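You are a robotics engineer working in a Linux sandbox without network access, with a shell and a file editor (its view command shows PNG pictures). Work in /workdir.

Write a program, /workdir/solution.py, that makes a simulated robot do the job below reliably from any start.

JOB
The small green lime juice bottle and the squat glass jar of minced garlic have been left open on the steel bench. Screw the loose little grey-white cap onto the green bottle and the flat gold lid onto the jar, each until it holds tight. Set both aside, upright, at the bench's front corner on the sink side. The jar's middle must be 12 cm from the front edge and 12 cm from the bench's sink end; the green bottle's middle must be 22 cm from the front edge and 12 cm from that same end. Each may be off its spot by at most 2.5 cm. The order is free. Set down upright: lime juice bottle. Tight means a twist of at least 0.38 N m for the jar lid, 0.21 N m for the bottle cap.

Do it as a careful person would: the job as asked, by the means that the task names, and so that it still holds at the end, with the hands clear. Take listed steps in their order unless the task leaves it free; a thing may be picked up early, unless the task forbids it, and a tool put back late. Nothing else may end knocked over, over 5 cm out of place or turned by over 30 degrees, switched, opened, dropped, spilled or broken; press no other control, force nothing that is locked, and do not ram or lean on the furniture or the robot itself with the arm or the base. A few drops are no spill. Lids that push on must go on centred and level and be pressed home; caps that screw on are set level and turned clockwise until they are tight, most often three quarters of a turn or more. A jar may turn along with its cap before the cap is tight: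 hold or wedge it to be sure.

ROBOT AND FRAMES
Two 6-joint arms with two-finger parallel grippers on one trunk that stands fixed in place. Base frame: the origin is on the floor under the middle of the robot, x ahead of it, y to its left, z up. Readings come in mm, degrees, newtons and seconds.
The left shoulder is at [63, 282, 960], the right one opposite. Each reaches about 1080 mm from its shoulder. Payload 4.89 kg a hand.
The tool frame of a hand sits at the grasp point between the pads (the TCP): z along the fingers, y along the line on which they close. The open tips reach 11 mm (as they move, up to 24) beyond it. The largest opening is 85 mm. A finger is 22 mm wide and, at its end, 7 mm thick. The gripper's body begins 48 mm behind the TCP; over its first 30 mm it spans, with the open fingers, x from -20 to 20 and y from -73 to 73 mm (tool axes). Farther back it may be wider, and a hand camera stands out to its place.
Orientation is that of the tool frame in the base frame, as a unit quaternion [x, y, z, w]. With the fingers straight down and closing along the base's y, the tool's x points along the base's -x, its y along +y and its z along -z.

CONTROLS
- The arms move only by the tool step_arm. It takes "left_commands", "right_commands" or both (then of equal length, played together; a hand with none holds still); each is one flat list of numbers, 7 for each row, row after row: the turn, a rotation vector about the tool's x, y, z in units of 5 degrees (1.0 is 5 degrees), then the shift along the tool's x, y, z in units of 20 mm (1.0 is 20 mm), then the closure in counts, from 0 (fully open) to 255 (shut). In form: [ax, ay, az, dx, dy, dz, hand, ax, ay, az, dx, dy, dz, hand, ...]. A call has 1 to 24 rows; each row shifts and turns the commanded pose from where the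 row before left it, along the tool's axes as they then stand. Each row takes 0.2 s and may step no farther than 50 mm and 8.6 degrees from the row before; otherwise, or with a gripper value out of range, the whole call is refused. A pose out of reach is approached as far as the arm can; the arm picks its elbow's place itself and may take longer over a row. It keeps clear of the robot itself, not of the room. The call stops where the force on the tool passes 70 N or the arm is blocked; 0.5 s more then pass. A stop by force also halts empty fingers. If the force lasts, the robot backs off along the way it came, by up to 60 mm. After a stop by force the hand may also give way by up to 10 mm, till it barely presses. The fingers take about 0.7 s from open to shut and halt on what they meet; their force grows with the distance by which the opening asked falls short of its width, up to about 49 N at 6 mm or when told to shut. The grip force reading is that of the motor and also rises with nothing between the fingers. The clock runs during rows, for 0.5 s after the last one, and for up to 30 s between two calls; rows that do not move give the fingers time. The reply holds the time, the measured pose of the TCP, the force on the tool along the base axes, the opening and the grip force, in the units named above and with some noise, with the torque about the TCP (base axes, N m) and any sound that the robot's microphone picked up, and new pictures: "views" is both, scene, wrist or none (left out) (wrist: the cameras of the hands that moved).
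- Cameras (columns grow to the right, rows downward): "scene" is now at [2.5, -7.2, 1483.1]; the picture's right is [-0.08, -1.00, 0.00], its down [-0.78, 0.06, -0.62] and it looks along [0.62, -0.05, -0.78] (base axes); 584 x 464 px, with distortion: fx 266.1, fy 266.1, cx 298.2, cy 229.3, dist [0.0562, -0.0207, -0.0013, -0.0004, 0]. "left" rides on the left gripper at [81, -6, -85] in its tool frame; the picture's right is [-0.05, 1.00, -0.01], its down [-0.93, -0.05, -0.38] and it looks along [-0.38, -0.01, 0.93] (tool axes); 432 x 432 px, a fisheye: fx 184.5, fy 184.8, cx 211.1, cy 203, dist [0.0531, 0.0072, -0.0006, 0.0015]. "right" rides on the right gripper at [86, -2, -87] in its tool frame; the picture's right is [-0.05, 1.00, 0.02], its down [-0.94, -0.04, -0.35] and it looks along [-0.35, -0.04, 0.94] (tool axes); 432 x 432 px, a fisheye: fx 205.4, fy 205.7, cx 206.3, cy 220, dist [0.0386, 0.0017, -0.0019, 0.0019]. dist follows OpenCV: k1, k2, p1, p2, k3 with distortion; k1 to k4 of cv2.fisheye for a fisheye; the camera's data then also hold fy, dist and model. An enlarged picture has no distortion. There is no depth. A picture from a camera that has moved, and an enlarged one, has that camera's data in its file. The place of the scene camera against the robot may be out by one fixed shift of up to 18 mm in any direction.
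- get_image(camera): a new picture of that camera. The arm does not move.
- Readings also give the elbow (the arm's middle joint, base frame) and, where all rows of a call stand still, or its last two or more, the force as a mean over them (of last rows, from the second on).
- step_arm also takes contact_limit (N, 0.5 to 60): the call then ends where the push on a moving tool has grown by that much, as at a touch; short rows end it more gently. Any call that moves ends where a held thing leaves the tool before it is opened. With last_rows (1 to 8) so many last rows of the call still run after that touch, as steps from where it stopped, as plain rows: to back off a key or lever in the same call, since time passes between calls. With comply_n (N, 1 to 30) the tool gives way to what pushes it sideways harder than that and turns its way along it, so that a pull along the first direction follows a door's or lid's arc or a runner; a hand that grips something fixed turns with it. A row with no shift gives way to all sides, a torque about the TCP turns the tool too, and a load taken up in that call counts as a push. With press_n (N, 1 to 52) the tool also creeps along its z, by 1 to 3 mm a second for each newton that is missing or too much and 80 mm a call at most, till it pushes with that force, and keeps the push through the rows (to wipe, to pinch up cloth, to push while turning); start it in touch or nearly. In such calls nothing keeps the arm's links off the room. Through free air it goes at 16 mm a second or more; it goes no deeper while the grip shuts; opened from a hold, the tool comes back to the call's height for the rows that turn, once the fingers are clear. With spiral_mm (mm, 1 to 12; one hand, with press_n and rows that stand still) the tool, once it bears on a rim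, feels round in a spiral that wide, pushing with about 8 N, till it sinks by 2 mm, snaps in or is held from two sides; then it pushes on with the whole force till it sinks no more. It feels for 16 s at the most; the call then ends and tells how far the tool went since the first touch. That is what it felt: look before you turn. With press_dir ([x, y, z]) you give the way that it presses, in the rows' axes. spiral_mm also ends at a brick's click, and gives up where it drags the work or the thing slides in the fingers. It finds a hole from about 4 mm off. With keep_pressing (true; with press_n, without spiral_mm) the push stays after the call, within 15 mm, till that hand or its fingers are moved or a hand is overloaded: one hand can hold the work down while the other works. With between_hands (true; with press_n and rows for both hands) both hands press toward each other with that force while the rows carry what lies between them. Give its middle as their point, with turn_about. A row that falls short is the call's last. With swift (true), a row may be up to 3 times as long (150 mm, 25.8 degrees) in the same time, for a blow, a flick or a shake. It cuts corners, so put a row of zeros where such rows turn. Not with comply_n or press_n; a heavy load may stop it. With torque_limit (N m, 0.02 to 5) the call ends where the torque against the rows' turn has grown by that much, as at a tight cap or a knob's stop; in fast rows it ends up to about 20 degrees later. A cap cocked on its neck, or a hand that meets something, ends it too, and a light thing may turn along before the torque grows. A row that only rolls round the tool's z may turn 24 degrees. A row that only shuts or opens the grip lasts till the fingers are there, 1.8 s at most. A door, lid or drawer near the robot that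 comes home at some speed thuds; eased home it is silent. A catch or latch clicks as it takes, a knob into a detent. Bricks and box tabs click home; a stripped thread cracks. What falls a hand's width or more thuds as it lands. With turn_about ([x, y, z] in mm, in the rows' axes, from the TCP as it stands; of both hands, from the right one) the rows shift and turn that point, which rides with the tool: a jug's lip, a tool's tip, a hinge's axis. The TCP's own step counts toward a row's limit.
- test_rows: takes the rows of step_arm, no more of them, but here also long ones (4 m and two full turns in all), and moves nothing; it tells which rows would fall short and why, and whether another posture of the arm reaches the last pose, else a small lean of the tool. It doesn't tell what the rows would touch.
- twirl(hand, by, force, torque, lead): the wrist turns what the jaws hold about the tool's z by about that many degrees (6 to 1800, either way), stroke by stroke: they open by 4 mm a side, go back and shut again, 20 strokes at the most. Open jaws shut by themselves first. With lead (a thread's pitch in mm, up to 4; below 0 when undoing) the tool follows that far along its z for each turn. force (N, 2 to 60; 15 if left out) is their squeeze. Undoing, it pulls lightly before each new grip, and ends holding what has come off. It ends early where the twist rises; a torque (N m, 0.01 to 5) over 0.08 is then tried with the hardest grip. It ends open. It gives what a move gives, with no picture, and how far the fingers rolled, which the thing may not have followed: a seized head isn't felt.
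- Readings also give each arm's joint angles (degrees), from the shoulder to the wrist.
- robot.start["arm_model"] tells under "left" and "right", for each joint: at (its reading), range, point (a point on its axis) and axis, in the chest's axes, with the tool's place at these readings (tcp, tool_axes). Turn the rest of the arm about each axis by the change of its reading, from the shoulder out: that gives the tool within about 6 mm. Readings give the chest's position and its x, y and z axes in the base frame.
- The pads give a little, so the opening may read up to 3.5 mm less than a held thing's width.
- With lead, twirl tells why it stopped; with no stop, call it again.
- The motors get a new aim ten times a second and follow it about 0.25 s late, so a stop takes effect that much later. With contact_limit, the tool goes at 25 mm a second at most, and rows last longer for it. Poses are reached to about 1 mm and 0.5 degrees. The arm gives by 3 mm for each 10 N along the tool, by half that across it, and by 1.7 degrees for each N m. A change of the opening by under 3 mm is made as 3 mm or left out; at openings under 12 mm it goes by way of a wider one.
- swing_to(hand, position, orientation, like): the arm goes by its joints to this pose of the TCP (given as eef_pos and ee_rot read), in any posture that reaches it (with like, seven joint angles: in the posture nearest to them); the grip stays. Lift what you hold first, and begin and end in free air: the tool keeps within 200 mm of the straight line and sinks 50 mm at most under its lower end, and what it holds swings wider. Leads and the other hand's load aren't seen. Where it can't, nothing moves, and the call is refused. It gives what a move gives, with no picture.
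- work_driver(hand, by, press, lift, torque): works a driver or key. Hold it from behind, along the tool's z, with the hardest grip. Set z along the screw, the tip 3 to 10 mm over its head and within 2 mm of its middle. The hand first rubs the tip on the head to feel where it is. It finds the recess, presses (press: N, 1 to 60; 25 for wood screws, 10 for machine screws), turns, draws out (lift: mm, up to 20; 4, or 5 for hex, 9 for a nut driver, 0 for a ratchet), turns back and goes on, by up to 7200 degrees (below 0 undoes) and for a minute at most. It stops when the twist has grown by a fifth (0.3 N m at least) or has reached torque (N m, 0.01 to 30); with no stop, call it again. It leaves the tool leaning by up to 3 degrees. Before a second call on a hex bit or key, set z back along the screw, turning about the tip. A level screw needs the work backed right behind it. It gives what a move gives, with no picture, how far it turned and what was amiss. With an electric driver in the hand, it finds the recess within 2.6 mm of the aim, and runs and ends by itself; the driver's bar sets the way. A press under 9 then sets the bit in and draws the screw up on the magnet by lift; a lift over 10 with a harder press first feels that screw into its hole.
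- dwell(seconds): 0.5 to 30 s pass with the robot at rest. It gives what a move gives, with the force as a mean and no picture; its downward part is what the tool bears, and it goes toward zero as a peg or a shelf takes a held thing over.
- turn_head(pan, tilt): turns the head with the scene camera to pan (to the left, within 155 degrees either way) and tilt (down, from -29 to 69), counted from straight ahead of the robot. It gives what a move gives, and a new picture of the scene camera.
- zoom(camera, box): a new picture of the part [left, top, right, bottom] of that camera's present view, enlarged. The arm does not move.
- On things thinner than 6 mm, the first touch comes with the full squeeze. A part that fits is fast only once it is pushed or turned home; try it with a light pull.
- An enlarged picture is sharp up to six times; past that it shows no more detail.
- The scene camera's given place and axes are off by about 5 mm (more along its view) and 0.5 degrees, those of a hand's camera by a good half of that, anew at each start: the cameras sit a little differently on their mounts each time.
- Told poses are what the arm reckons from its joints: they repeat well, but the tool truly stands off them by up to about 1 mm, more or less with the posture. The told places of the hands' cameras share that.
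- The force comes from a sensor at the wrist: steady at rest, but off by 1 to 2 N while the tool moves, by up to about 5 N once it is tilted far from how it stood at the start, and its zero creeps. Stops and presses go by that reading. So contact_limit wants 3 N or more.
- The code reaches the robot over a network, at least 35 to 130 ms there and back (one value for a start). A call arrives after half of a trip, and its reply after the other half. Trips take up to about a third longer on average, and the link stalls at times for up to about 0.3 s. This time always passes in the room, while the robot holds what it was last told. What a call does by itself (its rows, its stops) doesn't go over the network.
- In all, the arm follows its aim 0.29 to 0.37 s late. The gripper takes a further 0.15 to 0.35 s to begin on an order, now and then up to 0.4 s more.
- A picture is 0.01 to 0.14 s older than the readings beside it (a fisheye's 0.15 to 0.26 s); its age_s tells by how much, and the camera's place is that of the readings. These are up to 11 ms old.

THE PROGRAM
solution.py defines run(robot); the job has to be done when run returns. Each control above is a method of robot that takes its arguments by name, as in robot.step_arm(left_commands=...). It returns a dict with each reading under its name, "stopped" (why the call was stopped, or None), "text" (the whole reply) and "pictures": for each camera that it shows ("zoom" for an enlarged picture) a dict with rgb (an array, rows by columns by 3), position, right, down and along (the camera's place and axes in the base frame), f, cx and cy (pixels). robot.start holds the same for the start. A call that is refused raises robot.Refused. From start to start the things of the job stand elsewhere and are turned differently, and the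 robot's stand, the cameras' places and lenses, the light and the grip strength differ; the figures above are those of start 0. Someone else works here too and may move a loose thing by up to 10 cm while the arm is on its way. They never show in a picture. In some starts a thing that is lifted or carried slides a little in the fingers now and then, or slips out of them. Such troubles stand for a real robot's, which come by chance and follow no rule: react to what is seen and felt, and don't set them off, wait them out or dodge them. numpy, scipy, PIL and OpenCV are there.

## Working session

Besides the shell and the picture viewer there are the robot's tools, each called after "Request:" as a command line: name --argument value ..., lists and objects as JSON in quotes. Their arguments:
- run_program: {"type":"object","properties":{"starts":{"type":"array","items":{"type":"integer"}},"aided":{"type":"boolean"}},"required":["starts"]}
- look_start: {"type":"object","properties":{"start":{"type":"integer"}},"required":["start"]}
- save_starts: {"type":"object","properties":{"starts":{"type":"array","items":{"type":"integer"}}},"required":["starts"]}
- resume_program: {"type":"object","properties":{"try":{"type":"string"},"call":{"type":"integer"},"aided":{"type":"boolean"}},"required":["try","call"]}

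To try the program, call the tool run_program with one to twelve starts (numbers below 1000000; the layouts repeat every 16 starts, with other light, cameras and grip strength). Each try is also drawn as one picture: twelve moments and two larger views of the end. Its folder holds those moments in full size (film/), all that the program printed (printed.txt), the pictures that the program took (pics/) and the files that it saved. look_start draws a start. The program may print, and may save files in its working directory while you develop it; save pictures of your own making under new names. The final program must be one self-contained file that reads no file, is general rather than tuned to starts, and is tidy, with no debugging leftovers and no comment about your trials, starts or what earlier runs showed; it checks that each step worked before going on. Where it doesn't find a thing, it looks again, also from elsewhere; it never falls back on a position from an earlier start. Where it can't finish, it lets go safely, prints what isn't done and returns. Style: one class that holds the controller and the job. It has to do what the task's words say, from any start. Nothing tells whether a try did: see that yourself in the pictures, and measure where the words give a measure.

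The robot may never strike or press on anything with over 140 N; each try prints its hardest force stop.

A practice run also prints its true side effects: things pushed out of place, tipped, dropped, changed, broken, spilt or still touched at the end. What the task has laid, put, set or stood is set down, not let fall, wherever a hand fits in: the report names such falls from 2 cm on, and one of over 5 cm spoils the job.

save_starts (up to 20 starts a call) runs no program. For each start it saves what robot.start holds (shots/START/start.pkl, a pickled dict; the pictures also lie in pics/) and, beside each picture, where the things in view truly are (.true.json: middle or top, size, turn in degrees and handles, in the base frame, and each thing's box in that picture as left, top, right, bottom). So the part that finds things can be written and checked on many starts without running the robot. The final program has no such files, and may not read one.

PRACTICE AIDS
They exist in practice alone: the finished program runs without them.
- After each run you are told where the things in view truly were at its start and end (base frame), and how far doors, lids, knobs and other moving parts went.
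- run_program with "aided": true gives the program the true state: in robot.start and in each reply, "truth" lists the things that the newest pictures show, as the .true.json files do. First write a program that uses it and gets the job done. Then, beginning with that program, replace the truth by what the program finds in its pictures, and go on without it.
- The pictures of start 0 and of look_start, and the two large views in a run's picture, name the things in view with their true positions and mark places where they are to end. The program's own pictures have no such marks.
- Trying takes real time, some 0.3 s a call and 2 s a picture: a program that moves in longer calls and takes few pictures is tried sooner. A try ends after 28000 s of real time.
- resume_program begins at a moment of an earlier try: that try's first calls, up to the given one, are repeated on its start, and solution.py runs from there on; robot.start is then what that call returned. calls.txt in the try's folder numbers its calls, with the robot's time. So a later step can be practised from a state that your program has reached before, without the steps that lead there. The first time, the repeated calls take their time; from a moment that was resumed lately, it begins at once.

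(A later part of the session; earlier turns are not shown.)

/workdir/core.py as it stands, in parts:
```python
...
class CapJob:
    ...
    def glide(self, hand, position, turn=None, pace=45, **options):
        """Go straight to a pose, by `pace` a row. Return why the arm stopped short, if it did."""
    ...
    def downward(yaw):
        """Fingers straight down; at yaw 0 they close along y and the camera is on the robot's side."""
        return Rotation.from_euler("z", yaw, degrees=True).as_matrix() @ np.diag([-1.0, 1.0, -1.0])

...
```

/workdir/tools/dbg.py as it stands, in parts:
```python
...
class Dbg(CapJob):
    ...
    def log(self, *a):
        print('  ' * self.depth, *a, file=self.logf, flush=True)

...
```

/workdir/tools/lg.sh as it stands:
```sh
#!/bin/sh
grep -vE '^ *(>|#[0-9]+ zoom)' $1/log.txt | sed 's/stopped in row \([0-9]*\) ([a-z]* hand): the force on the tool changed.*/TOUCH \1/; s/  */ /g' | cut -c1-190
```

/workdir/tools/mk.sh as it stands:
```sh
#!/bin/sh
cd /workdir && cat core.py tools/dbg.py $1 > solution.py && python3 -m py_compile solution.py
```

Request:
run_program --starts '[21,28,29,30,31,32,33,34,35,36,37,38]' --aided true

```text
start 21: the program ran to its end; ended at 471 s after 267 calls; force stops 0; side effects: none; picture: runs/016_start21/film.png
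truly, at the start (base frame, mm): lime juice bottle middle [677.0, 192.0, 908.0], turned -44.0 degrees; garlic jar middle [520.0, -19.0, 890.0], turned -65.0 degrees; packing bench top [899.0, 297.0, 867.0], turned -89.0 degrees; bottle cap middle [629.0, 288.0, 878.0], turned -30.0 degrees; jar lid middle [638.0, -137.0, 872.0], turned -101.0 degrees
truly, at the end (base frame, mm): lime juice bottle middle [708.0, -377.0, 908.0], turned -28.0 degrees; garlic jar middle [610.0, -379.0, 890.0], turned -141.0 degrees; packing bench top [899.0, 297.0, 867.0], turned -89.0 degrees; jar lid middle [610.0, -379.0, 911.0], turned 34.0 degrees; bottle cap middle [708.0, -377.0, 949.0], turned 169.0 degrees
truly, parts that move: top supply cabinet drawer slides from 0 (shut) to 460 (open) mm: 0 at the start, 0 to 0 on the way, 0 at the end; second supply cabinet drawer slides from 0 (shut) to 460 (open) mm: 0 at the start, 0 to 0 on the way, 0 at the end; returned clamshell lid turns from 0 (shut) to 150 (open) degrees: -0 at the start, -0 to -0 on the way, -0 at the end; empty clamshell lid turns from 0 (shut) to 150 (open) degrees: -0 at the start, -0 to -0 on the way, -0 at the end
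Trouble: the jar slipped out of the fingers
Both are closed tight and set aside.
calls 267 t 471.2 cpu 22 ['jar probes 5', 'jar twist 0.62/4', 'bottle probes 2', 'bottle twist 0.45/4'] {'jar': [609.99, -378.43], 'bottle': [709.98, -377.55]}

start 28: the program ran to its end; ended at 490 s after 253 calls; force stops 0; side effects: none; picture: runs/016_start28/film.png
truly, at the start (base frame, mm): lime juice bottle middle [670.0, 157.0, 979.0], turned 114.0 degrees; garlic jar middle [736.0, 20.0, 962.0], turned 174.0 degrees; packing bench top [976.0, 399.0, 937.0], turned -87.0 degrees; bottle cap middle [697.0, 383.0, 948.0], turned -102.0 degrees; jar lid middle [710.0, -93.0, 943.0], turned -128.0 degrees
truly, at the end (base frame, mm): lime juice bottle middle [794.0, -337.0, 979.0], turned -23.0 degrees; garlic jar middle [693.0, -342.0, 962.0], turned 170.0 degrees; packing bench top [976.0, 399.0, 937.0], turned -87.0 degrees; jar lid middle [693.0, -342.0, 986.0], turned 67.0 degrees; bottle cap middle [794.0, -337.0, 1021.0], turned -59.0 degrees
truly, parts that move: top supply cabinet drawer slides from 0 (shut) to 490 (open) mm: 0 at the start, 0 to 0 on the way, 0 at the end; second supply cabinet drawer slides from 0 (shut) to 490 (open) mm: 0 at the start, 0 to 0 on the way, 0 at the end; returned clamshell lid turns from 0 (shut) to 150 (open) degrees: -0 at the start, -0 to -0 on the way, -0 at the end; empty clamshell lid turns from 0 (shut) to 150 (open) degrees: -0 at the start, -0 to -0 on the way, -0 at the end
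Trouble: the jar slipped out of the fingers
Both are closed tight and set aside.
calls 253 t 489.6 cpu 21 ['jar probes 1', 'jar twist 0.69/5', 'bottle probes 1', 'bottle twist 0.35/3'] {'jar': [692.41, -342.31], 'bottle': [792.25, -336.64]}

start 29: the program ran to its end; ended at 468 s after 279 calls; force stops 0; side effects: none; picture: runs/016_start29/film.png
truly, at the start (base frame, mm): lime juice bottle middle [600.0, 121.0, 914.0], turned 152.0 degrees; garlic jar middle [561.0, -119.0, 894.0], turned -103.0 degrees; packing bench top [983.0, 225.0, 872.0], turned -96.0 degrees; jar lid middle [670.0, -165.0, 877.0], turned -134.0 degrees; bottle cap middle [714.0, 261.0, 883.0], turned -67.0 degrees
truly, at the end (base frame, mm): lime juice bottle middle [716.0, -422.0, 914.0], turned 167.0 degrees; garlic jar middle [615.0, -410.0, 894.0], turned 177.0 degrees; packing bench top [983.0, 225.0, 872.0], turned -96.0 degrees; jar lid middle [615.0, -410.0, 914.0], turned 34.0 degrees; bottle cap middle [716.0, -422.0, 955.0], turned 113.0 degrees
truly, parts that move: top supply cabinet drawer slides from 0 (shut) to 460 (open) mm: 0 at the start, 0 to 0 on the way, 0 at the end; second supply cabinet drawer slides from 0 (shut) to 460 (open) mm: 0 at the start, 0 to 0 on the way, 0 at the end; returned clamshell lid turns from 0 (shut) to 150 (open) degrees: -0 at the start, -0 to -0 on the way, -0 at the end; empty clamshell lid turns from 0 (shut) to 150 (open) degrees: -0 at the start, -0 to -0 on the way, -0 at the end
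Both are closed tight and set aside.
calls 279 t 467.6 cpu 21 ['jar probes 1', 'jar twist 0.65/5', 'bottle probes 4', 'bottle twist 0.40/19'] {'jar': [616.97, -409.95], 'bottle': [716.35, -421.06]}

start 30: the program ran to its end; ended at 940 s after 452 calls; force stops 0; side effects: lime juice tipped; lime juice was dropped, not set down; picture: runs/016_start30/film.png
truly, at the start (base frame, mm): lime juice bottle middle [683.0, 136.0, 924.0], turned -152.0 degrees; garlic jar middle [631.0, 40.0, 904.0], turned -11.0 degrees; packing bench top [956.0, 325.0, 881.0], turned -88.0 degrees; bottle cap middle [676.0, 307.0, 892.0], turned -83.0 degrees; jar lid middle [694.0, -125.0, 886.0], turned -122.0 degrees
truly, at the end (base frame, mm): lime juice bottle middle [718.0, -517.0, 28.0], turned 72.0 degrees; garlic jar middle [679.0, -363.0, 904.0], turned 12.0 degrees; packing bench top [956.0, 325.0, 881.0], turned -88.0 degrees; jar lid middle [679.0, -363.0, 925.0], turned 103.0 degrees
truly, parts that move: top supply cabinet drawer slides from 0 (shut) to 462 (open) mm: 0 at the start, 0 to 0 on the way, 0 at the end; second supply cabinet drawer slides from 0 (shut) to 462 (open) mm: 0 at the start, 0 to 0 on the way, 0 at the end; returned clamshell lid turns from 0 (shut) to 150 (open) degrees: -0 at the start, -0 to -0 on the way, -0 at the end; empty clamshell lid turns from 0 (shut) to 150 (open) degrees: -0 at the start, -0 to -0 on the way, -0 at the end
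Trouble: the lid slid in the fingers
Trouble: the jar slipped out of the fingers
Trouble: the neck was not felt
Trouble: the fingers did not close on the bottle
Trouble: the fingers did not close on the bottle
Trouble: the fingers did not close on the bottle
Trouble: the fingers did not close on the bottle
Trouble: the fingers did not close on the bottle
Trouble: the fingers did not close on the bottle
Trouble: the fingers did not close on the bottle
Trouble: the fingers did not close on the bottle
Trouble: the fingers did not close on the bottle
Trouble: the fingers did not close on the bottle
Trouble: the fingers did not close on the bottle
Trouble: the fingers did not close on the bottle
Trouble: the fingers did not close on the bottle
Not done: the bottle is not closed tight; the bottle is not on its spot
calls 452 t 939.6 cpu 30 ['jar probes 1', 'jar twist 0.68/5', 'bottle probes 1'] {'jar': [682.74, -362.06], 'bottle': [782.68, -358.57]}

start 31: the program ran to its end; ended at 477 s after 263 calls; force stops 0; side effects: none; picture: runs/016_start31/film.png
truly, at the start (base frame, mm): lime juice bottle middle [591.0, 150.0, 945.0], turned -124.0 degrees; garlic jar middle [617.0, -89.0, 928.0], turned -45.0 degrees; packing bench top [956.0, 399.0, 905.0], turned -86.0 degrees; jar lid middle [715.0, -64.0, 910.0], turned -101.0 degrees
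truly, at the end (base frame, mm): lime juice bottle middle [801.0, -315.0, 945.0], turned 166.0 degrees; garlic jar middle [701.0, -323.0, 928.0], turned -104.0 degrees; packing bench top [956.0, 399.0, 905.0], turned -86.0 degrees; jar lid middle [701.0, -323.0, 949.0], turned -9.0 degrees
truly, parts that move: top supply cabinet drawer slides from 0 (shut) to 475 (open) mm: 0 at the start, 0 to 0 on the way, 0 at the end; second supply cabinet drawer slides from 0 (shut) to 475 (open) mm: 0 at the start, 0 to 0 on the way, 0 at the end; returned clamshell lid turns from 0 (shut) to 150 (open) degrees: -0 at the start, -0 to -0 on the way, -0 at the end; empty clamshell lid turns from 0 (shut) to 150 (open) degrees: -0 at the start, -0 to -0 on the way, -0 at the end
Both are closed tight and set aside.
calls 263 t 477.2 cpu 21 ['jar probes 1', 'jar twist 0.64/4', 'bottle probes 3', 'bottle twist 0.55/14'] {'jar': [701.72, -322.22], 'bottle': [801.38, -313.94]}

start 32: the program ran to its end; ended at 526 s after 279 calls; force stops 0; side effects: none; picture: runs/016_start32/film.png
truly, at the start (base frame, mm): lime juice bottle middle [576.0, 268.0, 920.0], turned 132.0 degrees; garlic jar middle [741.0, 53.0, 899.0], turned -125.0 degrees; packing bench top [894.0, 429.0, 877.0], turned -86.0 degrees; bottle cap middle [615.0, 404.0, 888.0], turned -63.0 degrees; jar lid middle [666.0, -27.0, 882.0], turned -37.0 degrees
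truly, at the end (base frame, mm): lime juice bottle middle [744.0, -267.0, 920.0], turned 140.0 degrees; garlic jar middle [644.0, -276.0, 899.0], turned -147.0 degrees; packing bench top [894.0, 429.0, 877.0], turned -86.0 degrees; jar lid middle [644.0, -276.0, 919.0], turned 90.0 degrees
truly, parts that move: top supply cabinet drawer slides from 0 (shut) to 465 (open) mm: 0 at the start, 0 to 0 on the way, 0 at the end; second supply cabinet drawer slides from 0 (shut) to 465 (open) mm: 0 at the start, 0 to 0 on the way, 0 at the end; returned clamshell lid turns from 0 (shut) to 150 (open) degrees: -0 at the start, -0 to -0 on the way, -0 at the end; empty clamshell lid turns from 0 (shut) to 150 (open) degrees: -0 at the start, -0 to -0 on the way, -0 at the end
Trouble: the lid slid in the fingers
Both are closed tight and set aside.
calls 279 t 526.4 cpu 25 ['jar probes 1', 'jar twist 0.79/5', 'bottle probes 1', 'bottle twist 0.53/4'] {'jar': [645.95, -275.66], 'bottle': [745.59, -267.17]}

start 33: the program ran to its end; ended at 563 s after 320 calls; force stops 0; side effects: none; picture: runs/016_start33/film.png
truly, at the start (base frame, mm): lime juice bottle middle [689.0, 209.0, 915.0], turned -70.0 degrees; garlic jar middle [725.0, -48.0, 895.0], turned -120.0 degrees; packing bench top [965.0, 306.0, 873.0], turned -89.0 degrees; bottle cap middle [687.0, 307.0, 884.0], turned -130.0 degrees; jar lid middle [700.0, -143.0, 878.0], turned -92.0 degrees
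truly, at the end (base frame, mm): lime juice bottle middle [779.0, -377.0, 915.0], turned -93.0 degrees; garlic jar middle [680.0, -378.0, 895.0], turned 87.0 degrees; packing bench top [965.0, 306.0, 873.0], turned -89.0 degrees; jar lid middle [680.0, -378.0, 915.0], turned -42.0 degrees
truly, parts that move: top supply cabinet drawer slides from 0 (shut) to 461 (open) mm: 0 at the start, 0 to 0 on the way, 0 at the end; second supply cabinet drawer slides from 0 (shut) to 461 (open) mm: 0 at the start, 0 to 0 on the way, 0 at the end; returned clamshell lid turns from 0 (shut) to 150 (open) degrees: -0 at the start, -0 to -0 on the way, -0 at the end; empty clamshell lid turns from 0 (shut) to 150 (open) degrees: -0 at the start, -0 to -0 on the way, -0 at the end
Trouble: the fingers felt nothing
Trouble: the bottle slipped out of the fingers
Both are closed tight and set aside.
calls 320 t 562.6 cpu 24 ['jar probes 1', 'jar twist 0.71/26', 'bottle probes 1', 'bottle twist 0.33/3'] {'jar': [679.34, -377.87], 'bottle': [779.33, -376.13]}

start 34: the program ran to its end; ended at 440 s after 244 calls; force stops 0; side effects: none; picture: runs/016_start34/film.png
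truly, at the start (base frame, mm): lime juice bottle middle [763.0, 365.0, 926.0], turned -118.0 degrees; garlic jar middle [649.0, 216.0, 906.0], turned 104.0 degrees; packing bench top [920.0, 451.0, 884.0], turned -85.0 degrees; bottle cap middle [660.0, 424.0, 896.0], turned -83.0 degrees; jar lid middle [673.0, -15.0, 889.0], turned -43.0 degrees; stirring paddle middle [835.0, 141.0, 889.0], turned -71.0 degrees; strawberry middle [808.0, 532.0, 903.0], turned 58.0 degrees; returned clamshell lid middle [860.0, 520.0, 948.0], turned to -0.0 degrees (shut 0.0, open 150.0); mouldy strawberry middle [855.0, 490.0, 901.0], turned -126.0 degrees; strawberry middle [832.0, 556.0, 903.0], turned -123.0 degrees; returned clamshell middle [860.0, 520.0, 908.0], turned -32.0 degrees; strawberry middle [887.0, 481.0, 903.0], turned 57.0 degrees; strawberry middle [869.0, 544.0, 903.0], turned 58.0 degrees
truly, at the end (base frame, mm): lime juice bottle middle [778.0, -246.0, 926.0], turned -101.0 degrees; garlic jar middle [680.0, -254.0, 906.0], turned 83.0 degrees; packing bench top [920.0, 451.0, 884.0], turned -85.0 degrees
truly, parts that move: returned clamshell lid turns from 0 (shut) to 150 (open) degrees: -0 at the start, -0 to -0 on the way, -0 at the end; top supply cabinet drawer slides from 0 (shut) to 465 (open) mm: 0 at the start, 0 to 0 on the way, 0 at the end; second supply cabinet drawer slides from 0 (shut) to 465 (open) mm: 0 at the start, 0 to 0 on the way, 0 at the end; empty clamshell lid turns from 0 (shut) to 150 (open) degrees: -0 at the start, -0 to -0 on the way, -0 at the end
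Both are closed tight and set aside.
calls 244 t 439.6 cpu 21 ['jar probes 1', 'jar twist 0.68/5', 'bottle probes 2', 'bottle twist 0.36/4'] {'jar': [679.65, -253.85], 'bottle': [779.3, -245.56]}

start 35: the program ran to its end; ended at 453 s after 241 calls; force stops 0; side effects: none; picture: runs/016_start35/film.png
truly, at the start (base frame, mm): lime juice bottle middle [607.0, 224.0, 929.0], turned -62.0 degrees; garlic jar middle [781.0, 153.0, 910.0], turned 129.0 degrees; packing bench top [974.0, 298.0, 886.0], turned -95.0 degrees; bottle cap middle [702.0, 316.0, 897.0], turned -37.0 degrees; jar lid middle [668.0, -121.0, 891.0], turned -101.0 degrees; stirring paddle middle [808.0, -74.0, 890.0], turned -109.0 degrees
truly, at the end (base frame, mm): lime juice bottle middle [708.0, -363.0, 929.0], turned 149.0 degrees; garlic jar middle [608.0, -355.0, 910.0], turned 26.0 degrees; packing bench top [974.0, 298.0, 886.0], turned -95.0 degrees; jar lid middle [608.0, -355.0, 932.0], turned 97.0 degrees; bottle cap middle [708.0, -363.0, 972.0], turned -27.0 degrees
truly, parts that move: top supply cabinet drawer slides from 0 (shut) to 466 (open) mm: 0 at the start, 0 to 0 on the way, 0 at the end; second supply cabinet drawer slides from 0 (shut) to 466 (open) mm: 0 at the start, 0 to 0 on the way, 0 at the end; returned clamshell lid turns from 0 (shut) to 150 (open) degrees: -0 at the start, -0 to -0 on the way, -0 at the end; empty clamshell lid turns from 0 (shut) to 150 (open) degrees: -0 at the start, -0 to -0 on the way, -0 at the end
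Both are closed tight and set aside.
calls 241 t 453.0 cpu 21 ['jar probes 1', 'jar twist 0.70/5', 'bottle probes 1', 'bottle twist 0.35/3'] {'jar': [608.78, -355.55], 'bottle': [708.32, -365.13]}

start 36: the program ran to its end; ended at 587 s after 364 calls; force stops 0; side effects: lime juice tipped; picture: runs/016_start36/film.png
truly, at the start (base frame, mm): lime juice bottle middle [650.0, 271.0, 946.0], turned -173.0 degrees; garlic jar middle [584.0, 86.0, 927.0], turned 70.0 degrees; packing bench top [905.0, 356.0, 904.0], turned -89.0 degrees; bottle cap middle [620.0, 338.0, 915.0], turned -136.0 degrees; jar lid middle [623.0, -99.0, 909.0], turned -102.0 degrees; returned clamshell lid middle [835.0, 412.0, 969.0], turned to -0.0 degrees (shut 0.0, open 150.0); mouldy strawberry middle [815.0, 389.0, 921.0], turned -157.0 degrees; strawberry middle [838.0, 364.0, 923.0], turned 26.0 degrees; strawberry middle [796.0, 450.0, 923.0], turned 27.0 degrees; stirring paddle middle [790.0, -3.0, 908.0], turned -89.0 degrees; returned clamshell middle [835.0, 412.0, 928.0], turned -63.0 degrees
truly, at the end (base frame, mm): lime juice bottle middle [618.0, -111.0, 928.0], turned -139.0 degrees; garlic jar middle [603.0, -351.0, 927.0], turned 36.0 degrees; packing bench top [905.0, 356.0, 904.0], turned -89.0 degrees; jar lid middle [603.0, -351.0, 949.0], turned 129.0 degrees
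truly, parts that move: returned clamshell lid turns from 0 (shut) to 150 (open) degrees: -0 at the start, -0 to -0 on the way, -0 at the end; top supply cabinet drawer slides from 0 (shut) to 475 (open) mm: 0 at the start, 0 to 0 on the way, 0 at the end; second supply cabinet drawer slides from 0 (shut) to 475 (open) mm: 0 at the start, 0 to 0 on the way, 0 at the end; empty clamshell lid turns from 0 (shut) to 150 (open) degrees: -0 at the start, -0 to -0 on the way, -0 at the end
Trouble: the bottle slipped out of the fingers
Trouble: the bottle slipped out of the fingers
Trouble: the bottle is no longer where it was
Trouble: the bottle is no longer where it was
Giving up: the bottle was not found
Not done: the bottle is not on its spot
calls 364 t 586.9 cpu 37 ['jar probes 1', 'jar twist 0.77/33', 'bottle probes 1', 'bottle twist 0.44/4'] {'jar': [606.6, -351.82], 'bottle': [706.58, -349.64]}

start 37: the program ran to its end; ended at 466 s after 262 calls; force stops 0; side effects: none; picture: runs/016_start37/film.png
truly, at the start (base frame, mm): lime juice bottle middle [677.0, 192.0, 908.0], turned -44.0 degrees; garlic jar middle [520.0, -19.0, 890.0], turned -65.0 degrees; packing bench top [899.0, 297.0, 867.0], turned -89.0 degrees; bottle cap middle [629.0, 288.0, 878.0], turned -30.0 degrees; jar lid middle [638.0, -137.0, 872.0], turned -101.0 degrees; stirring paddle middle [741.0, -45.0, 871.0], turned -93.0 degrees
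truly, at the end (base frame, mm): lime juice bottle middle [707.0, -380.0, 908.0], turned -115.0 degrees; garlic jar middle [609.0, -381.0, 890.0], turned -134.0 degrees; packing bench top [899.0, 297.0, 867.0], turned -89.0 degrees; jar lid middle [609.0, -381.0, 911.0], turned 3.0 degrees; bottle cap middle [707.0, -380.0, 949.0], turned 81.0 degrees
truly, parts that move: top supply cabinet drawer slides from 0 (shut) to 460 (open) mm: 0 at the start, 0 to 0 on the way, 0 at the end; second supply cabinet drawer slides from 0 (shut) to 460 (open) mm: 0 at the start, 0 to 0 on the way, 0 at the end; returned clamshell lid turns from 0 (shut) to 150 (open) degrees: -0 at the start, -0 to -0 on the way, -0 at the end; empty clamshell lid turns from 0 (shut) to 150 (open) degrees: -0 at the start, -0 to -0 on the way, -0 at the end
Trouble: the fingers felt nothing
Both are closed tight and set aside.
calls 262 t 466.0 cpu 22 ['jar probes 2', 'jar twist 0.70/5', 'bottle probes 3', 'bottle twist 0.34/4'] {'jar': [608.51, -380.99], 'bottle': [708.5, -379.46]}

start 38: the program ran to its end; ended at 586 s after 312 calls; force stops 0; side effects: none; picture: runs/016_start38/film.png
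truly, at the start (base frame, mm): lime juice bottle middle [748.0, 367.0, 971.0], turned 105.0 degrees; garlic jar middle [745.0, 246.0, 952.0], turned 161.0 degrees; bottle cap middle [656.0, 418.0, 938.0], turned -30.0 degrees
truly, at the end (base frame, mm): lime juice bottle middle [800.0, -302.0, 971.0], turned 133.0 degrees; garlic jar middle [701.0, -314.0, 952.0], turned 80.0 degrees; packing bench top [944.0, 442.0, 927.0], turned -84.0 degrees; jar lid middle [701.0, -314.0, 975.0], turned 134.0 degrees
truly, parts that move: top supply cabinet drawer slides from 0 (shut) to 489 (open) mm: 0 at the start, 0 to 0 on the way, 0 at the end; second supply cabinet drawer slides from 0 (shut) to 489 (open) mm: 0 at the start, 0 to 0 on the way, 0 at the end; returned clamshell lid turns from 0 (shut) to 150 (open) degrees: -0 at the start, -0 to -0 on the way, -0 at the end; empty clamshell lid turns from 0 (shut) to 150 (open) degrees: -0 at the start, -0 to -0 on the way, -0 at the end
Trouble: the lid is no longer where it was
Trouble: the lid is no longer where it was
Trouble: the lid is no longer where it was
Both are closed tight and set aside.
calls 312 t 586.1 cpu 33 ['jar probes 1', 'jar twist 0.75/5', 'bottle probes 1', 'bottle twist 0.33/3'] {'jar': [701.11, -314.05], 'bottle': [800.46, -302.73]}
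```

```bash
cd /workdir && tools/lg.sh runs/016_start30 | grep -B22 -A12 'neck was not felt' | head -60 | cut -c1-170; echo ......; tools/lg.sh runs/016_start30 | grep -m1 -B32 -A8 'did not close' | cut -c1-170
```

```text
 #209 t418 l 3 [676.2, 307.7, 945.2] yaw -80.5 F [0.8, -1.1, 0.1] M [0.17, 0.12, 0.01] w 44.0 
 < confirm left cap place [676.06 307.73] err [0.06, 0.73]
 #211 t423 l 24 {'contact_limit': 4} [676.1, 307.5, 902.7] yaw -80.5 F [0.3, -0.2, 0.4] M [0.03, 0.06, -0.01] w 44.0 TOUCH 24
 #212 t424 l 1 [676.5, 307.7, 908.2] yaw -80.5 F [0.0, -0.4, 0.2] M [0.07, 0.03, -0.03] w 44.0 
 #213 t426 l 1 [676.5, 307.7, 908.2] yaw -80.5 F [0.2, 0.0, 0.3] M [0.02, 0.06, -0.03] w 22.1 
 < grasp left cap 27.002489276999086 place [676.06 307.73] err [0.06, 0.73]
 < cap_in_hand left cap [-1. 1.16 11.1 ] place [676.06 307.73] err [0.06, 0.73]
 #215 t427 l 2 [675.9, 307.5, 926.0] yaw -80.5 F [0.3, 0.2, -0.5] M [0.0, 0.07, -0.03] w 22.1 
 T bottle cap [676.0, 307.0, 910.0] yaw -83.0 tilt 0 [899.0, 922.0] 
 #216 t432 l 21 [677.6, 216.7, 926.0] yaw 95.7 F [0.5, -0.3, -1.2] M [0.05, 0.11, -0.01] w 22.1 
 T bottle cap [677.0, 217.0, 912.0] yaw 94.0 tilt 0 [900.0, 923.0] 
 < carry left 
 #217 t434 l 5 [677.4, 216.8, 1001.5] yaw 95.6 F [0.2, -0.2, 0.0] M [0.04, 0.04, -0.04] w 22.1 
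 T bottle cap [677.0, 217.0, 987.0] yaw 94.0 tilt 0 [976.0, 999.0] 
 < measure left bottle [681.35 136.78] place [683.99 135.33] err [0.99, -0.67]
 #219 t436 l 5 [683.3, 135.5, 1001.6] yaw 75.6 F [0.6, -0.4, -0.5] M [0.07, 0.12, 0.0] w 22.1 
 T bottle cap [683.0, 135.0, 987.0] yaw 74.0 tilt 0 [976.0, 999.0] 
 < cap_in_hand left cap [-2.18 1.13 11.1 ] place [676.06 307.73] err [-6.94, 172.73]
 #221 t437 l 1 [684.4, 135.4, 997.7] yaw 75.6 F [0.3, -0.1, 0.1] M [0.03, 0.06, 0.0] w 22.1 
 T bottle cap [684.0, 136.0, 986.0] yaw 75.0 tilt 0 [975.0, 998.0] 
 #222 t441 l 14 {'contact_limit': 3} [684.1, 135.3, 982.3] yaw 75.6 F [0.4, -0.4, -0.4] M [0.07, 0.07, -0.01] w 22.1 
 T bottle cap [684.0, 135.0, 971.0] yaw 75.0 tilt 0 [960.0, 983.0] 
 ! seat RuntimeError('the neck was not felt')
 ! put_cap_on RuntimeError('the neck was not felt')
 #223 t442 l 2 [683.8, 135.3, 999.9] yaw 75.6 F [0.3, 0.3, -0.3] M [-0.03, 0.06, -0.03] w 22.1 
 T bottle cap [684.0, 135.0, 989.0] yaw 75.0 tilt 0 [977.0, 1000.0] 
 #224 t446 l 19 [676.5, 308.5, 999.5] yaw -80.5 F [-0.4, -0.1, -0.6] M [0.02, -0.06, 0.01] w 22.1 
 T bottle cap [676.0, 308.0, 988.0] yaw -81.0 tilt 0 [977.0, 1000.0] 
 < carry left 
 #225 t452 l 24 {'contact_limit': 4} [677.0, 308.0, 939.4] yaw -80.3 F [-0.3, -0.5, 0.1] M [0.09, -0.03, -0.01] w 22.1 
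 T bottle cap [677.0, 308.0, 928.0] yaw -81.0 tilt 0 [917.0, 940.0] 
 #226 t456 l 20 {'contact_limit': 4} [676.8, 308.0, 905.2] yaw -80.3 F [1.2, -0.5, 1.4] M [0.06, 0.16, 0.0] w 22.1 TOUCH 16
 T bottle cap [677.0, 308.0, 894.0] yaw -81.0 tilt 0 [882.0, 905.0] 
 #227 t457 l 1 [676.8, 308.0, 905.2] yaw -80.3 F [0.8, 0.0, 1.1] M [0.01, 0.14, 0.0] w 40.3 
 T bottle cap [677.0, 308.0, 892.0] yaw -81.0 tilt 0 [881.0, 904.0] 
 #228 t459 l 5 [677.1, 308.1, 1040.4] yaw -80.3 F [0.4, 1.0, -1.1] M [-0.13, 0.07, -0.02] w 40.3 
......
 #272 t540 l 1 [684.3, 136.1, 1020.8] yaw 45.3 F [0.1, 0.3, 0.1] M [-0.02, 0.03, 0.0] w 44.5 
 < confirm left bottle place [684.43 135.47] err [0.43, -0.53]
 #274 t542 l 6 {'contact_limit': 4} [684.3, 136.1, 992.9] yaw 45.3 F [0.0, 0.1, -0.2] M [0.0, 0.0, 0.0] w 44.5 
 #275 t544 l 1 [684.3, 136.0, 992.9] yaw 45.3 F [0.1, 0.0, 0.2] M [0.0, 0.0, 0.0] w 22.1 
 #276 t546 l 1 [684.3, 136.0, 992.8] yaw 45.3 F [-0.1, 0.5, 0.0] M [-0.05, 0.01, 0.0] w 22.1 
 < grasp left bottle 112.24391484868113 place [684.43 135.47] err [0.43, -0.53]
 #277 t547 l 2 [684.3, 136.1, 1011.2] yaw 45.3 F [0.3, 0.1, -2.3] M [0.02, 0.07, -0.03] w 22.1 
 T lime juice bottle [684.0, 136.0, 942.0] yaw -153.0 tilt 0 [899.0, 985.0] 
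 T bottle cap [684.0, 136.0, 985.0] yaw 155.0 tilt 0 [974.0, 997.0] 
 #278 t550 l 9 [620.6, -0.4, 1010.4] yaw 2.3 F [-0.1, -0.4, -1.3] M [0.07, 0.01, 0.0] w 22.1 
 T lime juice bottle [620.0, 0.0, 941.0] yaw 164.0 tilt 0 [898.0, 984.0] 
 T bottle cap [620.0, 0.0, 984.0] yaw 112.0 tilt 0 [973.0, 996.0] 
 < carry left 
 #279 t552 l 24 {'contact_limit': 4} [620.7, -0.2, 993.0] yaw 2.3 F [0.7, 0.9, 0.7] M [-0.09, 0.14, 0.0] w 22.1 TOUCH 9
 T lime juice bottle [620.0, 0.0, 924.0] yaw 164.0 tilt 0 [881.0, 967.0] 
 T bottle cap [621.0, 0.0, 967.0] yaw 112.0 tilt 0 [955.0, 978.0] 
 #280 t553 l 1 [620.7, -0.2, 993.0] yaw 2.3 F [0.6, 0.7, 0.6] M [-0.08, 0.1, 0.0] w 40.3 
 T bottle cap [620.0, 0.0, 967.0] yaw 112.0 tilt 0 [955.0, 978.0] 
 #281 t554 l 2 [620.3, -0.2, 1040.0] yaw 2.3 F [0.1, -0.1, 0.2] M [0.03, 0.01, 0.0] w 40.3 
 < put_down left 
 < relocate left bottle place [620.7 -0.2] err [0.7, -0.2]
 #282 t557 l 7 [671.0, 63.8, 1040.4] yaw 53.1 F [0.1, 0.0, 0.0] M [0.02, 0.03, -0.01] w 40.3 
 < glance left bottle True place [620.35 -0.54] err [0.35, -0.54]
 < sight left bottle [620.35 -0.54] place [620.35 -0.54] err [0.35, -0.54]
 #284 t558 l 4 [620.6, -0.9, 1040.5] yaw 23.0 F [0.7, 0.7, -0.3] M [-0.08, 0.11, 0.0] w 40.3 
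 #285 t561 r 10 [540.6, -172.0, 1042.8] yaw 1.9 F [1.8, -0.4, -1.3] M [0.03, -0.04, 0.13] w 85.1 
 #286 t563 r 5 [549.9, -2.0, 912.4] yaw 1.8 F [1.7, -0.3, -1.5] M [0.01, -0.09, 0.13] w 85.1 
 < confirm left bottle place [620.35 -0.54] err [0.35, -0.54]
 #288 t567 r 15 {'contact_limit': 6} [619.9, 0.5, 902.0] yaw 1.9 F [1.5, -0.4, -1.9] M [0.03, -0.14, 0.11] w 85.1 
 #289 t570 r 1 [619.6, 0.2, 901.8] yaw 2.0 F [1.3, -0.1, -2.2] M [0.02, -0.19, 0.05] w 42.8 
 T lime juice bottle [620.0, 0.0, 924.0] yaw 160.0 tilt 0 [881.0, 967.0] 
 T bottle cap [620.0, 0.0, 967.0] yaw 108.0 tilt 0 [955.0, 978.0] 
 ! hold RuntimeError('the fingers did not close on the bottle')
 ! tighten RuntimeError('the fingers did not close on the bottle')
 #290 t571 l 1 [620.2, -0.7, 1040.3] yaw 23.1 F [0.1, 0.5, -0.1] M [-0.05, 0.02, 0.0] w 58.5 
 #291 t572 r 1 [619.6, 0.1, 901.9] yaw 2.0 F [1.8, -0.2, -2.0] M [0.01, -0.15, 0.06] w 85.1 
 #292 t574 r 3 [549.9, -2.8, 912.0] yaw 2.1 F [2.1, -0.5, -2.2] M [0.02, -0.15, 0.12] w 85.1 
 #293 t576 r 9 [539.7, -172.8, 1041.7] yaw 2.1 F [1.6, -0.5, -2.3] M [0.0, -0.2, 0.12] w 85.1 
 #294 t579 r 10 [428.9, -482.2, 1231.3] yaw 0.0 F [0.6, -0.4, 0.9] M [0.03, 0.1, 0.0] w 85.1 
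 < end_hold 
 #295 t582 l 13 [429.6, 483.0, 1229.9] yaw -0.0 F [0.7, 0.2, -0.4] M [0.0, 0.1, -0.01] w 85.1 
```

```bash
cd /workdir && tools/lg.sh runs/016_start36 | grep -B13 -A7 'carry.*slipped' | cut -c1-170
```

```text
 < confirm left bottle place [649.54 270.09] err [0.54, 0.09]
 #239 t385 l 6 {'contact_limit': 4} [649.7, 270.2, 1015.4] yaw -54.4 F [0.3, -0.2, 0.3] M [0.04, 0.03, 0.04] w 44.3 
 #240 t386 l 1 [649.9, 270.3, 1015.3] yaw -54.4 F [0.4, -0.1, 0.1] M [0.04, 0.02, 0.04] w 23.6 
 T lime juice bottle [650.0, 270.0, 946.0] yaw -173.0 tilt 0 [904.0, 989.0] 
 T bottle cap [650.0, 270.0, 989.0] yaw 138.0 tilt 0 [977.0, 1000.0] 
 #241 t388 l 1 [649.9, 270.2, 1015.3] yaw -53.9 F [0.5, -0.3, 0.3] M [0.03, 0.02, 0.03] w 23.6 
 < grasp left bottle 111.42197953406139 place [649.54 270.09] err [-0.46, 0.09]
 #242 t389 l 2 [649.9, 270.2, 1033.2] yaw -53.9 F [-0.1, -0.1, -1.7] M [0.02, -0.03, 0.02] w 23.6 
 T lime juice bottle [649.0, 270.0, 964.0] yaw -172.0 tilt 0 [921.0, 1007.0] 
 T bottle cap [650.0, 271.0, 1007.0] yaw 138.0 tilt 0 [995.0, 1018.0] 
 #243 t391 l 17 [609.4, 162.2, 1033.0] yaw -32.0 F [0.4, -0.2, 0.3] M [0.04, 0.05, 0.03] w 18.9 stopped in row 7 (left hand): the held thing left the tool; the commanded 
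 T lime juice bottle [625.0, 202.0, 946.0] yaw -163.0 tilt 0 [904.0, 989.0] 
 T bottle cap [625.0, 202.0, 989.0] yaw 147.0 tilt 0 [977.0, 1000.0] 
 ! carry RuntimeError('the bottle slipped out of the fingers')
 ! relocate RuntimeError('the bottle slipped out of the fingers')
 ! tighten RuntimeError('the bottle slipped out of the fingers')
 #244 t392 l 1 [609.3, 162.1, 1033.1] yaw -32.0 F [0.4, -0.2, 0.4] M [0.04, 0.05, 0.01] w 36.9 
 #245 t393 l 2 [609.4, 162.1, 1063.7] yaw -32.0 F [0.7, 0.3, -0.1] M [-0.03, 0.09, 0.0] w 36.9 
 #246 t396 l 9 [428.9, 481.9, 1229.8] yaw -0.2 F [0.4, -0.1, 0.2] M [0.03, 0.03, 0.01] w 85.2 
 < clear_hands 
 #247 t398 l 9 [639.6, 227.4, 1063.4] yaw 64.8 F [0.0, 0.4, 0.2] M [-0.04, 0.0, 0.01] w 85.2 
--
 #296 t482 r 11 [548.8, -1.1, 1061.1] yaw 40.7 F [0.6, -0.9, -0.5] M [0.12, 0.1, 0.02] w 44.3 
 #297 t483 r 1 [547.8, -1.1, 1044.8] yaw 40.6 F [0.4, -0.4, -0.3] M [0.07, 0.07, 0.02] w 44.3 
 < confirm right bottle place [548.58 -0.92] err [-0.42, -0.92]
 #299 t485 r 6 {'contact_limit': 4} [548.5, -1.3, 1015.8] yaw 40.6 F [0.4, -0.4, -0.3] M [0.07, 0.07, 0.02] w 44.3 
 #300 t486 r 1 [548.4, -1.4, 1015.8] yaw 40.6 F [0.4, -0.5, 0.1] M [0.08, 0.09, 0.02] w 23.6 
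 #301 t488 r 1 [548.4, -1.4, 1015.7] yaw 40.6 F [0.5, -0.2, -0.3] M [0.04, 0.09, 0.02] w 23.6 
 < grasp right bottle 111.82197953406148 place [548.58 -0.92] err [-0.42, -0.92]
 #302 t489 r 2 [548.5, -1.2, 1033.7] yaw 40.6 F [0.4, -0.3, -2.2] M [0.04, 0.08, 0.01] w 23.6 
 T lime juice bottle [549.0, 0.0, 964.0] yaw -121.0 tilt 0 [921.0, 1006.0] 
 T bottle cap [549.0, 0.0, 1006.0] yaw 129.0 tilt 0 [995.0, 1017.0] 
 #303 t490 r 22 [593.7, -100.3, 1033.2] yaw 29.4 F [0.2, 0.2, -0.7] M [-0.02, 0.05, 0.02] w 18.9 stopped in row 7 (right hand): the held thing left the tool; the commande
 T lime juice bottle [620.0, -114.0, 928.0] yaw -141.0 tilt 96 [889.0, 967.0] 
 T bottle cap [648.0, -145.0, 923.0] yaw -73.0 tilt 96 [910.0, 937.0] 
 ! carry RuntimeError('the bottle slipped out of the fingers')
 ! relocate RuntimeError('the bottle slipped out of the fingers')
 ! set_aside RuntimeError('the bottle slipped out of the fingers')
 #304 t492 r 1 [593.7, -100.4, 1033.3] yaw 29.3 F [0.2, -0.1, -0.6] M [0.01, 0.05, 0.01] w 36.9 
 T lime juice bottle [618.0, -111.0, 928.0] yaw -139.0 tilt 91 [893.0, 963.0] 
 T bottle cap [646.0, -143.0, 927.0] yaw -120.0 tilt 91 [915.0, 940.0] 
 #305 t493 r 2 [593.6, -100.3, 1063.8] yaw 29.3 F [0.1, -0.3, -1.1] M [0.05, 0.03, 0.01] w 36.9 
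 #306 t495 r 10 [428.8, -483.1, 1229.5] yaw 0.1 F [0.3, 0.3, -0.6] M [-0.05, 0.06, 0.0] w 84.9 
```

```bash
cd /workdir && ls runs/013_start10/film runs/014_start10/film; tail -3 runs/014_start10/calls.txt | cut -c1-200; grep -n "T lime" runs/016_start30/log.txt | awk '{$1=$1};1' | cut -c1-120 | tail -22; grep -E '^ *303|^303' runs/016_start36/calls.txt | cut -c1-600
```

```text
runs/013_start10/film:
00_0s.png
01_23s.png
02_46s.png
03_67s.png
04_89s.png
05_107s.png
06_121s.png
07_144s.png
08_177s.png
09_208s.png
10_244s.png
11_274s.png

runs/014_start10/film:
00_239s.png
01_252s.png
02_285s.png
03_301s.png
04_337s.png
05_356s.png
06_396s.png
07_418s.png
08_468s.png
09_493s.png
10_548s.png
11_576s.png
325 572.5 s step_arm
326 575.0 s step_arm
327 576.3 s step_arm
1: T lime juice bottle [683.0, 136.0, 924.0] yaw -152.0 tilt 0 [881.0, 966.0] [49.0, 49.0, 86.0]
612: T lime juice bottle [684.0, 135.0, 924.0] yaw -153.0 tilt 0 [881.0, 967.0]
618: T lime juice bottle [684.0, 136.0, 924.0] yaw -153.0 tilt 0 [881.0, 967.0]
646: T lime juice bottle [684.0, 136.0, 942.0] yaw -153.0 tilt 0 [899.0, 985.0]
649: T lime juice bottle [620.0, 0.0, 941.0] yaw 164.0 tilt 0 [898.0, 984.0]
654: T lime juice bottle [620.0, 0.0, 924.0] yaw 164.0 tilt 0 [881.0, 967.0]
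676: T lime juice bottle [620.0, 0.0, 924.0] yaw 160.0 tilt 0 [881.0, 967.0]
733: T lime juice bottle [620.0, 1.0, 924.0] yaw 160.0 tilt 0 [881.0, 966.0]
762: T lime juice bottle [621.0, -1.0, 924.0] yaw 159.0 tilt 0 [881.0, 966.0]
791: T lime juice bottle [622.0, 0.0, 924.0] yaw 160.0 tilt 0 [881.0, 966.0]
847: T lime juice bottle [622.0, 1.0, 924.0] yaw 160.0 tilt 0 [881.0, 966.0]
876: T lime juice bottle [623.0, 1.0, 924.0] yaw 160.0 tilt 0 [881.0, 967.0]
932: T lime juice bottle [623.0, -1.0, 924.0] yaw 160.0 tilt 0 [881.0, 966.0]
962: T lime juice bottle [624.0, 0.0, 924.0] yaw 160.0 tilt 0 [881.0, 967.0]
991: T lime juice bottle [625.0, 3.0, 924.0] yaw 160.0 tilt 0 [881.0, 966.0]
1027: T lime juice bottle [687.0, -466.0, 1045.0] yaw 28.0 tilt 80 [1006.0, 1084.0]
1036: T lime juice bottle [718.0, -517.0, 28.0] yaw 72.0 tilt 100 [-11.0, 67.0]
303 490.5 s step_arm
```

```bash
cd /workdir && python3 - <<'E'
import re,glob
for d in sorted(glob.glob('runs/01[256]_*')):
    L=open(d+'/log.txt').read().split('\n')
    size=[l for l in L if 'T lime' in l][0].split('] [')[-1]
    w=None
    for i,l in enumerate(L):
        if re.search(r'[<!] hold (\w+ bottle|Runt)',l):
            w=[re.search(r' w ([\d.]+)',x).group(1) for x in L[i-4:i] if '#' in x and ' w ' in x][-1]; break
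    print(d[5:],size,w,end=' | ')
E
```

```text
012_start10 54.0, 54.0, 88.0] 50.0 | 012_start11 57.0, 57.0, 90.0] 52.3 | 012_start12 52.0, 52.0, 85.0] 44.8 | 012_start13 51.0, 51.0, 83.0] 48.1 | 012_start14 49.0, 49.0, 86.0] 44.5 | 012_start15 56.0, 56.0, 80.0] 50.4 | 012_start4 53.0, 53.0, 85.0] 48.3 | 012_start6 57.0, 57.0, 89.0] 50.9 | 012_start8 55.0, 55.0, 88.0] 51.5 | 012_start9 57.0, 57.0, 91.0] 53.2 | 015_start16 54.0, 54.0, 86.0] 49.2 | 015_start17 52.0, 52.0, 85.0] 49.6 | 015_start18 51.0, 51.0, 84.0] 47.3 | 015_start19 54.0, 54.0, 86.0] 46.9 | 015_start20 53.0, 53.0, 85.0] 46.8 | 015_start21 50.0, 50.0, 83.0] None | 015_start22 57.0, 57.0, 89.0] 48.8 | 015_start23 56.0, 56.0, 82.0] 51.2 | 015_start24 55.0, 55.0, 88.0] 51.9 | 015_start25 57.0, 57.0, 91.0] 52.8 | 015_start26 54.0, 54.0, 88.0] 49.1 | 015_start27 57.0, 57.0, 90.0] 53.0 | 016_start21 50.0, 50.0, 83.0] 46.8 | 016_start28 52.0, 52.0, 85.0] 45.1 | 016_start29 51.0, 51.0, 83.0] 48.4 | 016_start30 49.0, 49.0, 86.0] 42.8 | 016_start31 56.0, 56.0, 80.0] 51.6 | 016_start32 54.0, 54.0, 86.0] 50.8 | 016_start33 52.0, 52.0, 85.0] 47.5 | 016_start34 51.0, 51.0, 84.0] 45.9 | 016_start35 54.0, 54.0, 86.0] 48.4 | 016_start36 53.0, 53.0, 85.0] 48.4 | 016_start37 50.0, 50.0, 83.0] 45.1 | 016_start38 57.0, 57.0, 89.0] 49.2 | 
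```

```bash
cd /workdir && sed -n 1018,1040p runs/016_start30/log.txt | sed 's/  */ /g' | cut -c1-170; ls runs/016_start30/film runs/016_start36/film
```

```text
 #446 t923 r 15 {'contact_limit': 6} [625.0, 2.5, 901.9] yaw 2.1 F [1.4, -0.5, -2.2] M [0.03, -0.17, 0.14] w 84.8 
 #447 t926 r 1 [624.9, 2.4, 901.9] yaw 2.2 F [0.5, -0.4, -1.5] M [-0.01, -0.12, 0.12] w 42.3 
 ! hold RuntimeError('the fingers did not close on the bottle')
 ! tighten RuntimeError('the fingers did not close on the bottle')
 > set_aside jar
 > sight right jar
 > glance right jar
 #448 t930 l 13 [430.7, 483.1, 1229.5] yaw -0.3 F [0.1, 0.9, -0.5] M [-0.12, 0.0, -0.01] w 85.1 
 #449 t934 r 20 [684.8, -445.4, 1040.5] yaw -84.8 F [0.4, 0.3, -1.1] M [-0.01, 0.09, -0.01] w 42.3 
 T lime juice bottle [687.0, -466.0, 1045.0] yaw 28.0 tilt 80 [1006.0, 1084.0] 
 T bottle cap [690.0, -508.0, 1052.0] yaw 8.0 tilt 80 [1036.0, 1067.0] 
 #450 zoom {'camera': 'right', 'box': [139, 51, 292, 204]} 
 < glance right jar True place [ 679.32 -363.55] err [0.32, -0.55]
 < sight right jar [ 679.32 -363.55] place [ 679.32 -363.55] err [0.32, -0.55]
 < set_aside jar place [ 679.32 -363.55] err [0.32, -0.55]
 > clear_hands
 > end_hold
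 #451 t937 r 1 [684.9, -445.3, 1040.0] yaw -84.8 F [-0.2, 0.3, -0.1] M [-0.02, 0.01, 0.0] w 85.1 ['heard: thud, thud, thud, thud']
 T lime juice bottle [718.0, -517.0, 28.0] yaw 72.0 tilt 100 [-11.0, 67.0] 
 #452 t940 r 11 [429.4, -483.1, 1229.3] yaw 0.1 F [0.0, 0.2, 0.1] M [0.02, 0.05, -0.02] w 85.1 
 < end_hold 
 < clear_hands 
runs/016_start30/film:
00_0s.png
01_43s.png
02_72s.png
03_112s.png
04_162s.png
05_231s.png
06_290s.png
07_402s.png
08_554s.png
09_729s.png
10_810s.png
11_940s.png

runs/016_start36/film:
00_0s.png
01_30s.png
02_57s.png
03_91s.png
04_122s.png
05_159s.png
06_200s.png
07_248s.png
08_309s.png
09_400s.png
10_498s.png
11_587s.png
```

```bash
cd /workdir && cat > /tmp/x.py <<'E'

def run(robot):
    j = Dbg(robot)
    h = 'right'
    j.jaws[h] = 18.6
    j.glide(h, [706.58, -349.64, 1033.7], j.downward(1.2), pace=18)
    print(j.now['text'])
    print(j.T['lime juice bottle'])
E
tools/mk.sh /tmp/x.py
```

```text
(no output)
```

Request:
resume_program --try "016_start36" --call 302 --aided true

```text
start 36: the program crashed; ended at 489 s after 0 calls; force stops 0; side effects: lime juice/cap is still touched; picture: runs/017_start36/film.png
truly, at the start (base frame, mm): lime juice bottle middle [650.0, 271.0, 946.0], turned -173.0 degrees; garlic jar middle [584.0, 86.0, 927.0], turned 70.0 degrees; packing bench top [905.0, 356.0, 904.0], turned -89.0 degrees; bottle cap middle [620.0, 338.0, 915.0], turned -136.0 degrees; jar lid middle [623.0, -99.0, 909.0], turned -102.0 degrees; returned clamshell lid middle [835.0, 412.0, 969.0], turned to -0.0 degrees (shut 0.0, open 150.0); mouldy strawberry middle [815.0, 389.0, 921.0], turned -157.0 degrees; strawberry middle [838.0, 364.0, 923.0], turned 26.0 degrees; strawberry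 middle [796.0, 450.0, 923.0], turned 27.0 degrees; stirring paddle middle [790.0, -3.0, 908.0], turned -89.0 degrees; returned clamshell middle [835.0, 412.0, 928.0], turned -63.0 degrees
truly, at the end (base frame, mm): lime juice bottle middle [549.0, 0.0, 964.0], turned -121.0 degrees; garlic jar middle [603.0, -351.0, 927.0], turned 36.0 degrees; packing bench top [905.0, 356.0, 904.0], turned -89.0 degrees; bottle cap middle [549.0, 0.0, 1006.0], turned 129.0 degrees; stirring paddle middle [790.0, -3.0, 908.0], turned -89.0 degrees; jar lid middle [603.0, -351.0, 949.0], turned 129.0 degrees; top supply cabinet drawer middle [791.0, -146.0, 757.0], slid to 0.0 (shut 0.0, open 475.0); watermelon middle [923.0, -145.0, 983.0], turned -89.0 degrees
truly, parts that move: returned clamshell lid turns from 0 (shut) to 150 (open) degrees: -0 at the start, -0 to -0 on the way, -0 at the end; top supply cabinet drawer slides from 0 (shut) to 475 (open) mm: 0 at the start, 0 to 0 on the way, 0 at the end; second supply cabinet drawer slides from 0 (shut) to 475 (open) mm: 0 at the start, 0 to 0 on the way, 0 at the end; empty clamshell lid turns from 0 (shut) to 150 (open) degrees: -0 at the start, -0 to -0 on the way, -0 at the end
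Traceback (most recent call last):
  File "solution.py", line 1051, in run
    j = Dbg(robot)
  File "solution.py", line 972, in __init__
    super().__init__(robot)
    ~~~~~~~~~~~~~~~~^^^^^^^
  File "solution.py", line 42, in __init__
    self.mount = {hand: self.camera_on_tool(hand) for hand in HANDS}
                        ~~~~~~~~~~~~~~~~~~~^^^^^^
  File "solution.py", line 603, in camera_on_tool
    camera = dict(self.robot.start["pictures"][hand])
                  ~~~~~~~~~~~~~~~~~~~~~~~~~~~~^^^^^^
KeyError: 'left'
```

```bash
cd /workdir && cat > /tmp/x.py <<'E'

Dbg.camera_on_tool = Dbg.arm_sizes = lambda s, h: {'base': np.array([63, 282 if h == 'left' else -282, 960.])}
def run(robot):
    j = Dbg(robot)
    h = 'right'
    j.jaws[h] = 18.6
    j.glide(h, [706.58, -349.64, 1033.7], j.downward(1.2), pace=18)
    print(j.now['text'][:300], 'arm_model' in robot.start)
    print(j.T['lime juice bottle'])
E
tools/mk.sh /tmp/x.py
```

```text
(no output)
```

Request:
resume_program --try "016_start36" --call 302 --aided true

```text
start 36: the program ran to its end; ended at 491 s after 1 calls; force stops 0; side effects: lime juice tipped; picture: runs/018_start36/film.png
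truly, at the start (base frame, mm): lime juice bottle middle [650.0, 271.0, 946.0], turned -173.0 degrees; garlic jar middle [584.0, 86.0, 927.0], turned 70.0 degrees; packing bench top [905.0, 356.0, 904.0], turned -89.0 degrees; bottle cap middle [620.0, 338.0, 915.0], turned -136.0 degrees; jar lid middle [623.0, -99.0, 909.0], turned -102.0 degrees; returned clamshell lid middle [835.0, 412.0, 969.0], turned to -0.0 degrees (shut 0.0, open 150.0); mouldy strawberry middle [815.0, 389.0, 921.0], turned -157.0 degrees; strawberry middle [838.0, 364.0, 923.0], turned 26.0 degrees; strawberry middle [796.0, 450.0, 923.0], turned 27.0 degrees; stirring paddle middle [790.0, -3.0, 908.0], turned -89.0 degrees; returned clamshell middle [835.0, 412.0, 928.0], turned -63.0 degrees
truly, at the end (base frame, mm): lime juice bottle middle [588.0, 3.0, 928.0], turned 177.0 degrees; garlic jar middle [603.0, -351.0, 927.0], turned 36.0 degrees; packing bench top [905.0, 356.0, 904.0], turned -89.0 degrees; bottle cap middle [588.0, 45.0, 927.0], turned -180.0 degrees; jar lid middle [603.0, -351.0, 949.0], turned 129.0 degrees; stirring paddle middle [790.0, -3.0, 908.0], turned -89.0 degrees; watermelon middle [923.0, -145.0, 983.0], turned -89.0 degrees; top supply cabinet drawer middle [791.0, -146.0, 757.0], slid to 0.0 (shut 0.0, open 475.0); sponge middle [890.0, -334.0, 920.0]
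truly, parts that move: returned clamshell lid turns from 0 (shut) to 150 (open) degrees: -0 at the start, -0 to -0 on the way, -0 at the end; top supply cabinet drawer slides from 0 (shut) to 475 (open) mm: 0 at the start, 0 to 0 on the way, 0 at the end
t: 490.5
left_eef_pos: [430.6, 483.0, 1230.2]
left_ee_rot: [-0.002, 1.0, 0.002, 0.0]
left_wrist_force: [0.6, -0.4, 0.5]
left_ft_torque: [0.07, 0.04, 0.02]
left_grip_width: 85.2
left_grip_force: 0.0
left_joint angles: [-30.4, -17.3, 0.0, 91.6, 74.4, 90.2, -30.2]
left_elbow: [-45.1, 350.1, 1366.0]
rig True
{'name': 'lime juice bottle', 'centre': [588.0, 3.0, 928.0], 'size': [53.0, 53.0, 85.0], 'yaw': 177.0, 'tilt': 91, 'foot_top_z': [893.0, 963.0]}
```

```bash
cd /workdir && ls runs/018_start36/film; python3 -c "
from PIL import Image; import glob
print(Image.open(sorted(glob.glob('runs/018_start36/film/*'))[0]).size)"
```

```text
00_488s.png
01_488s.png
02_488s.png
03_488s.png
04_488s.png
05_488s.png
06_491s.png
07_491s.png
08_491s.png
09_491s.png
10_491s.png
11_491s.png
(640, 400)
```

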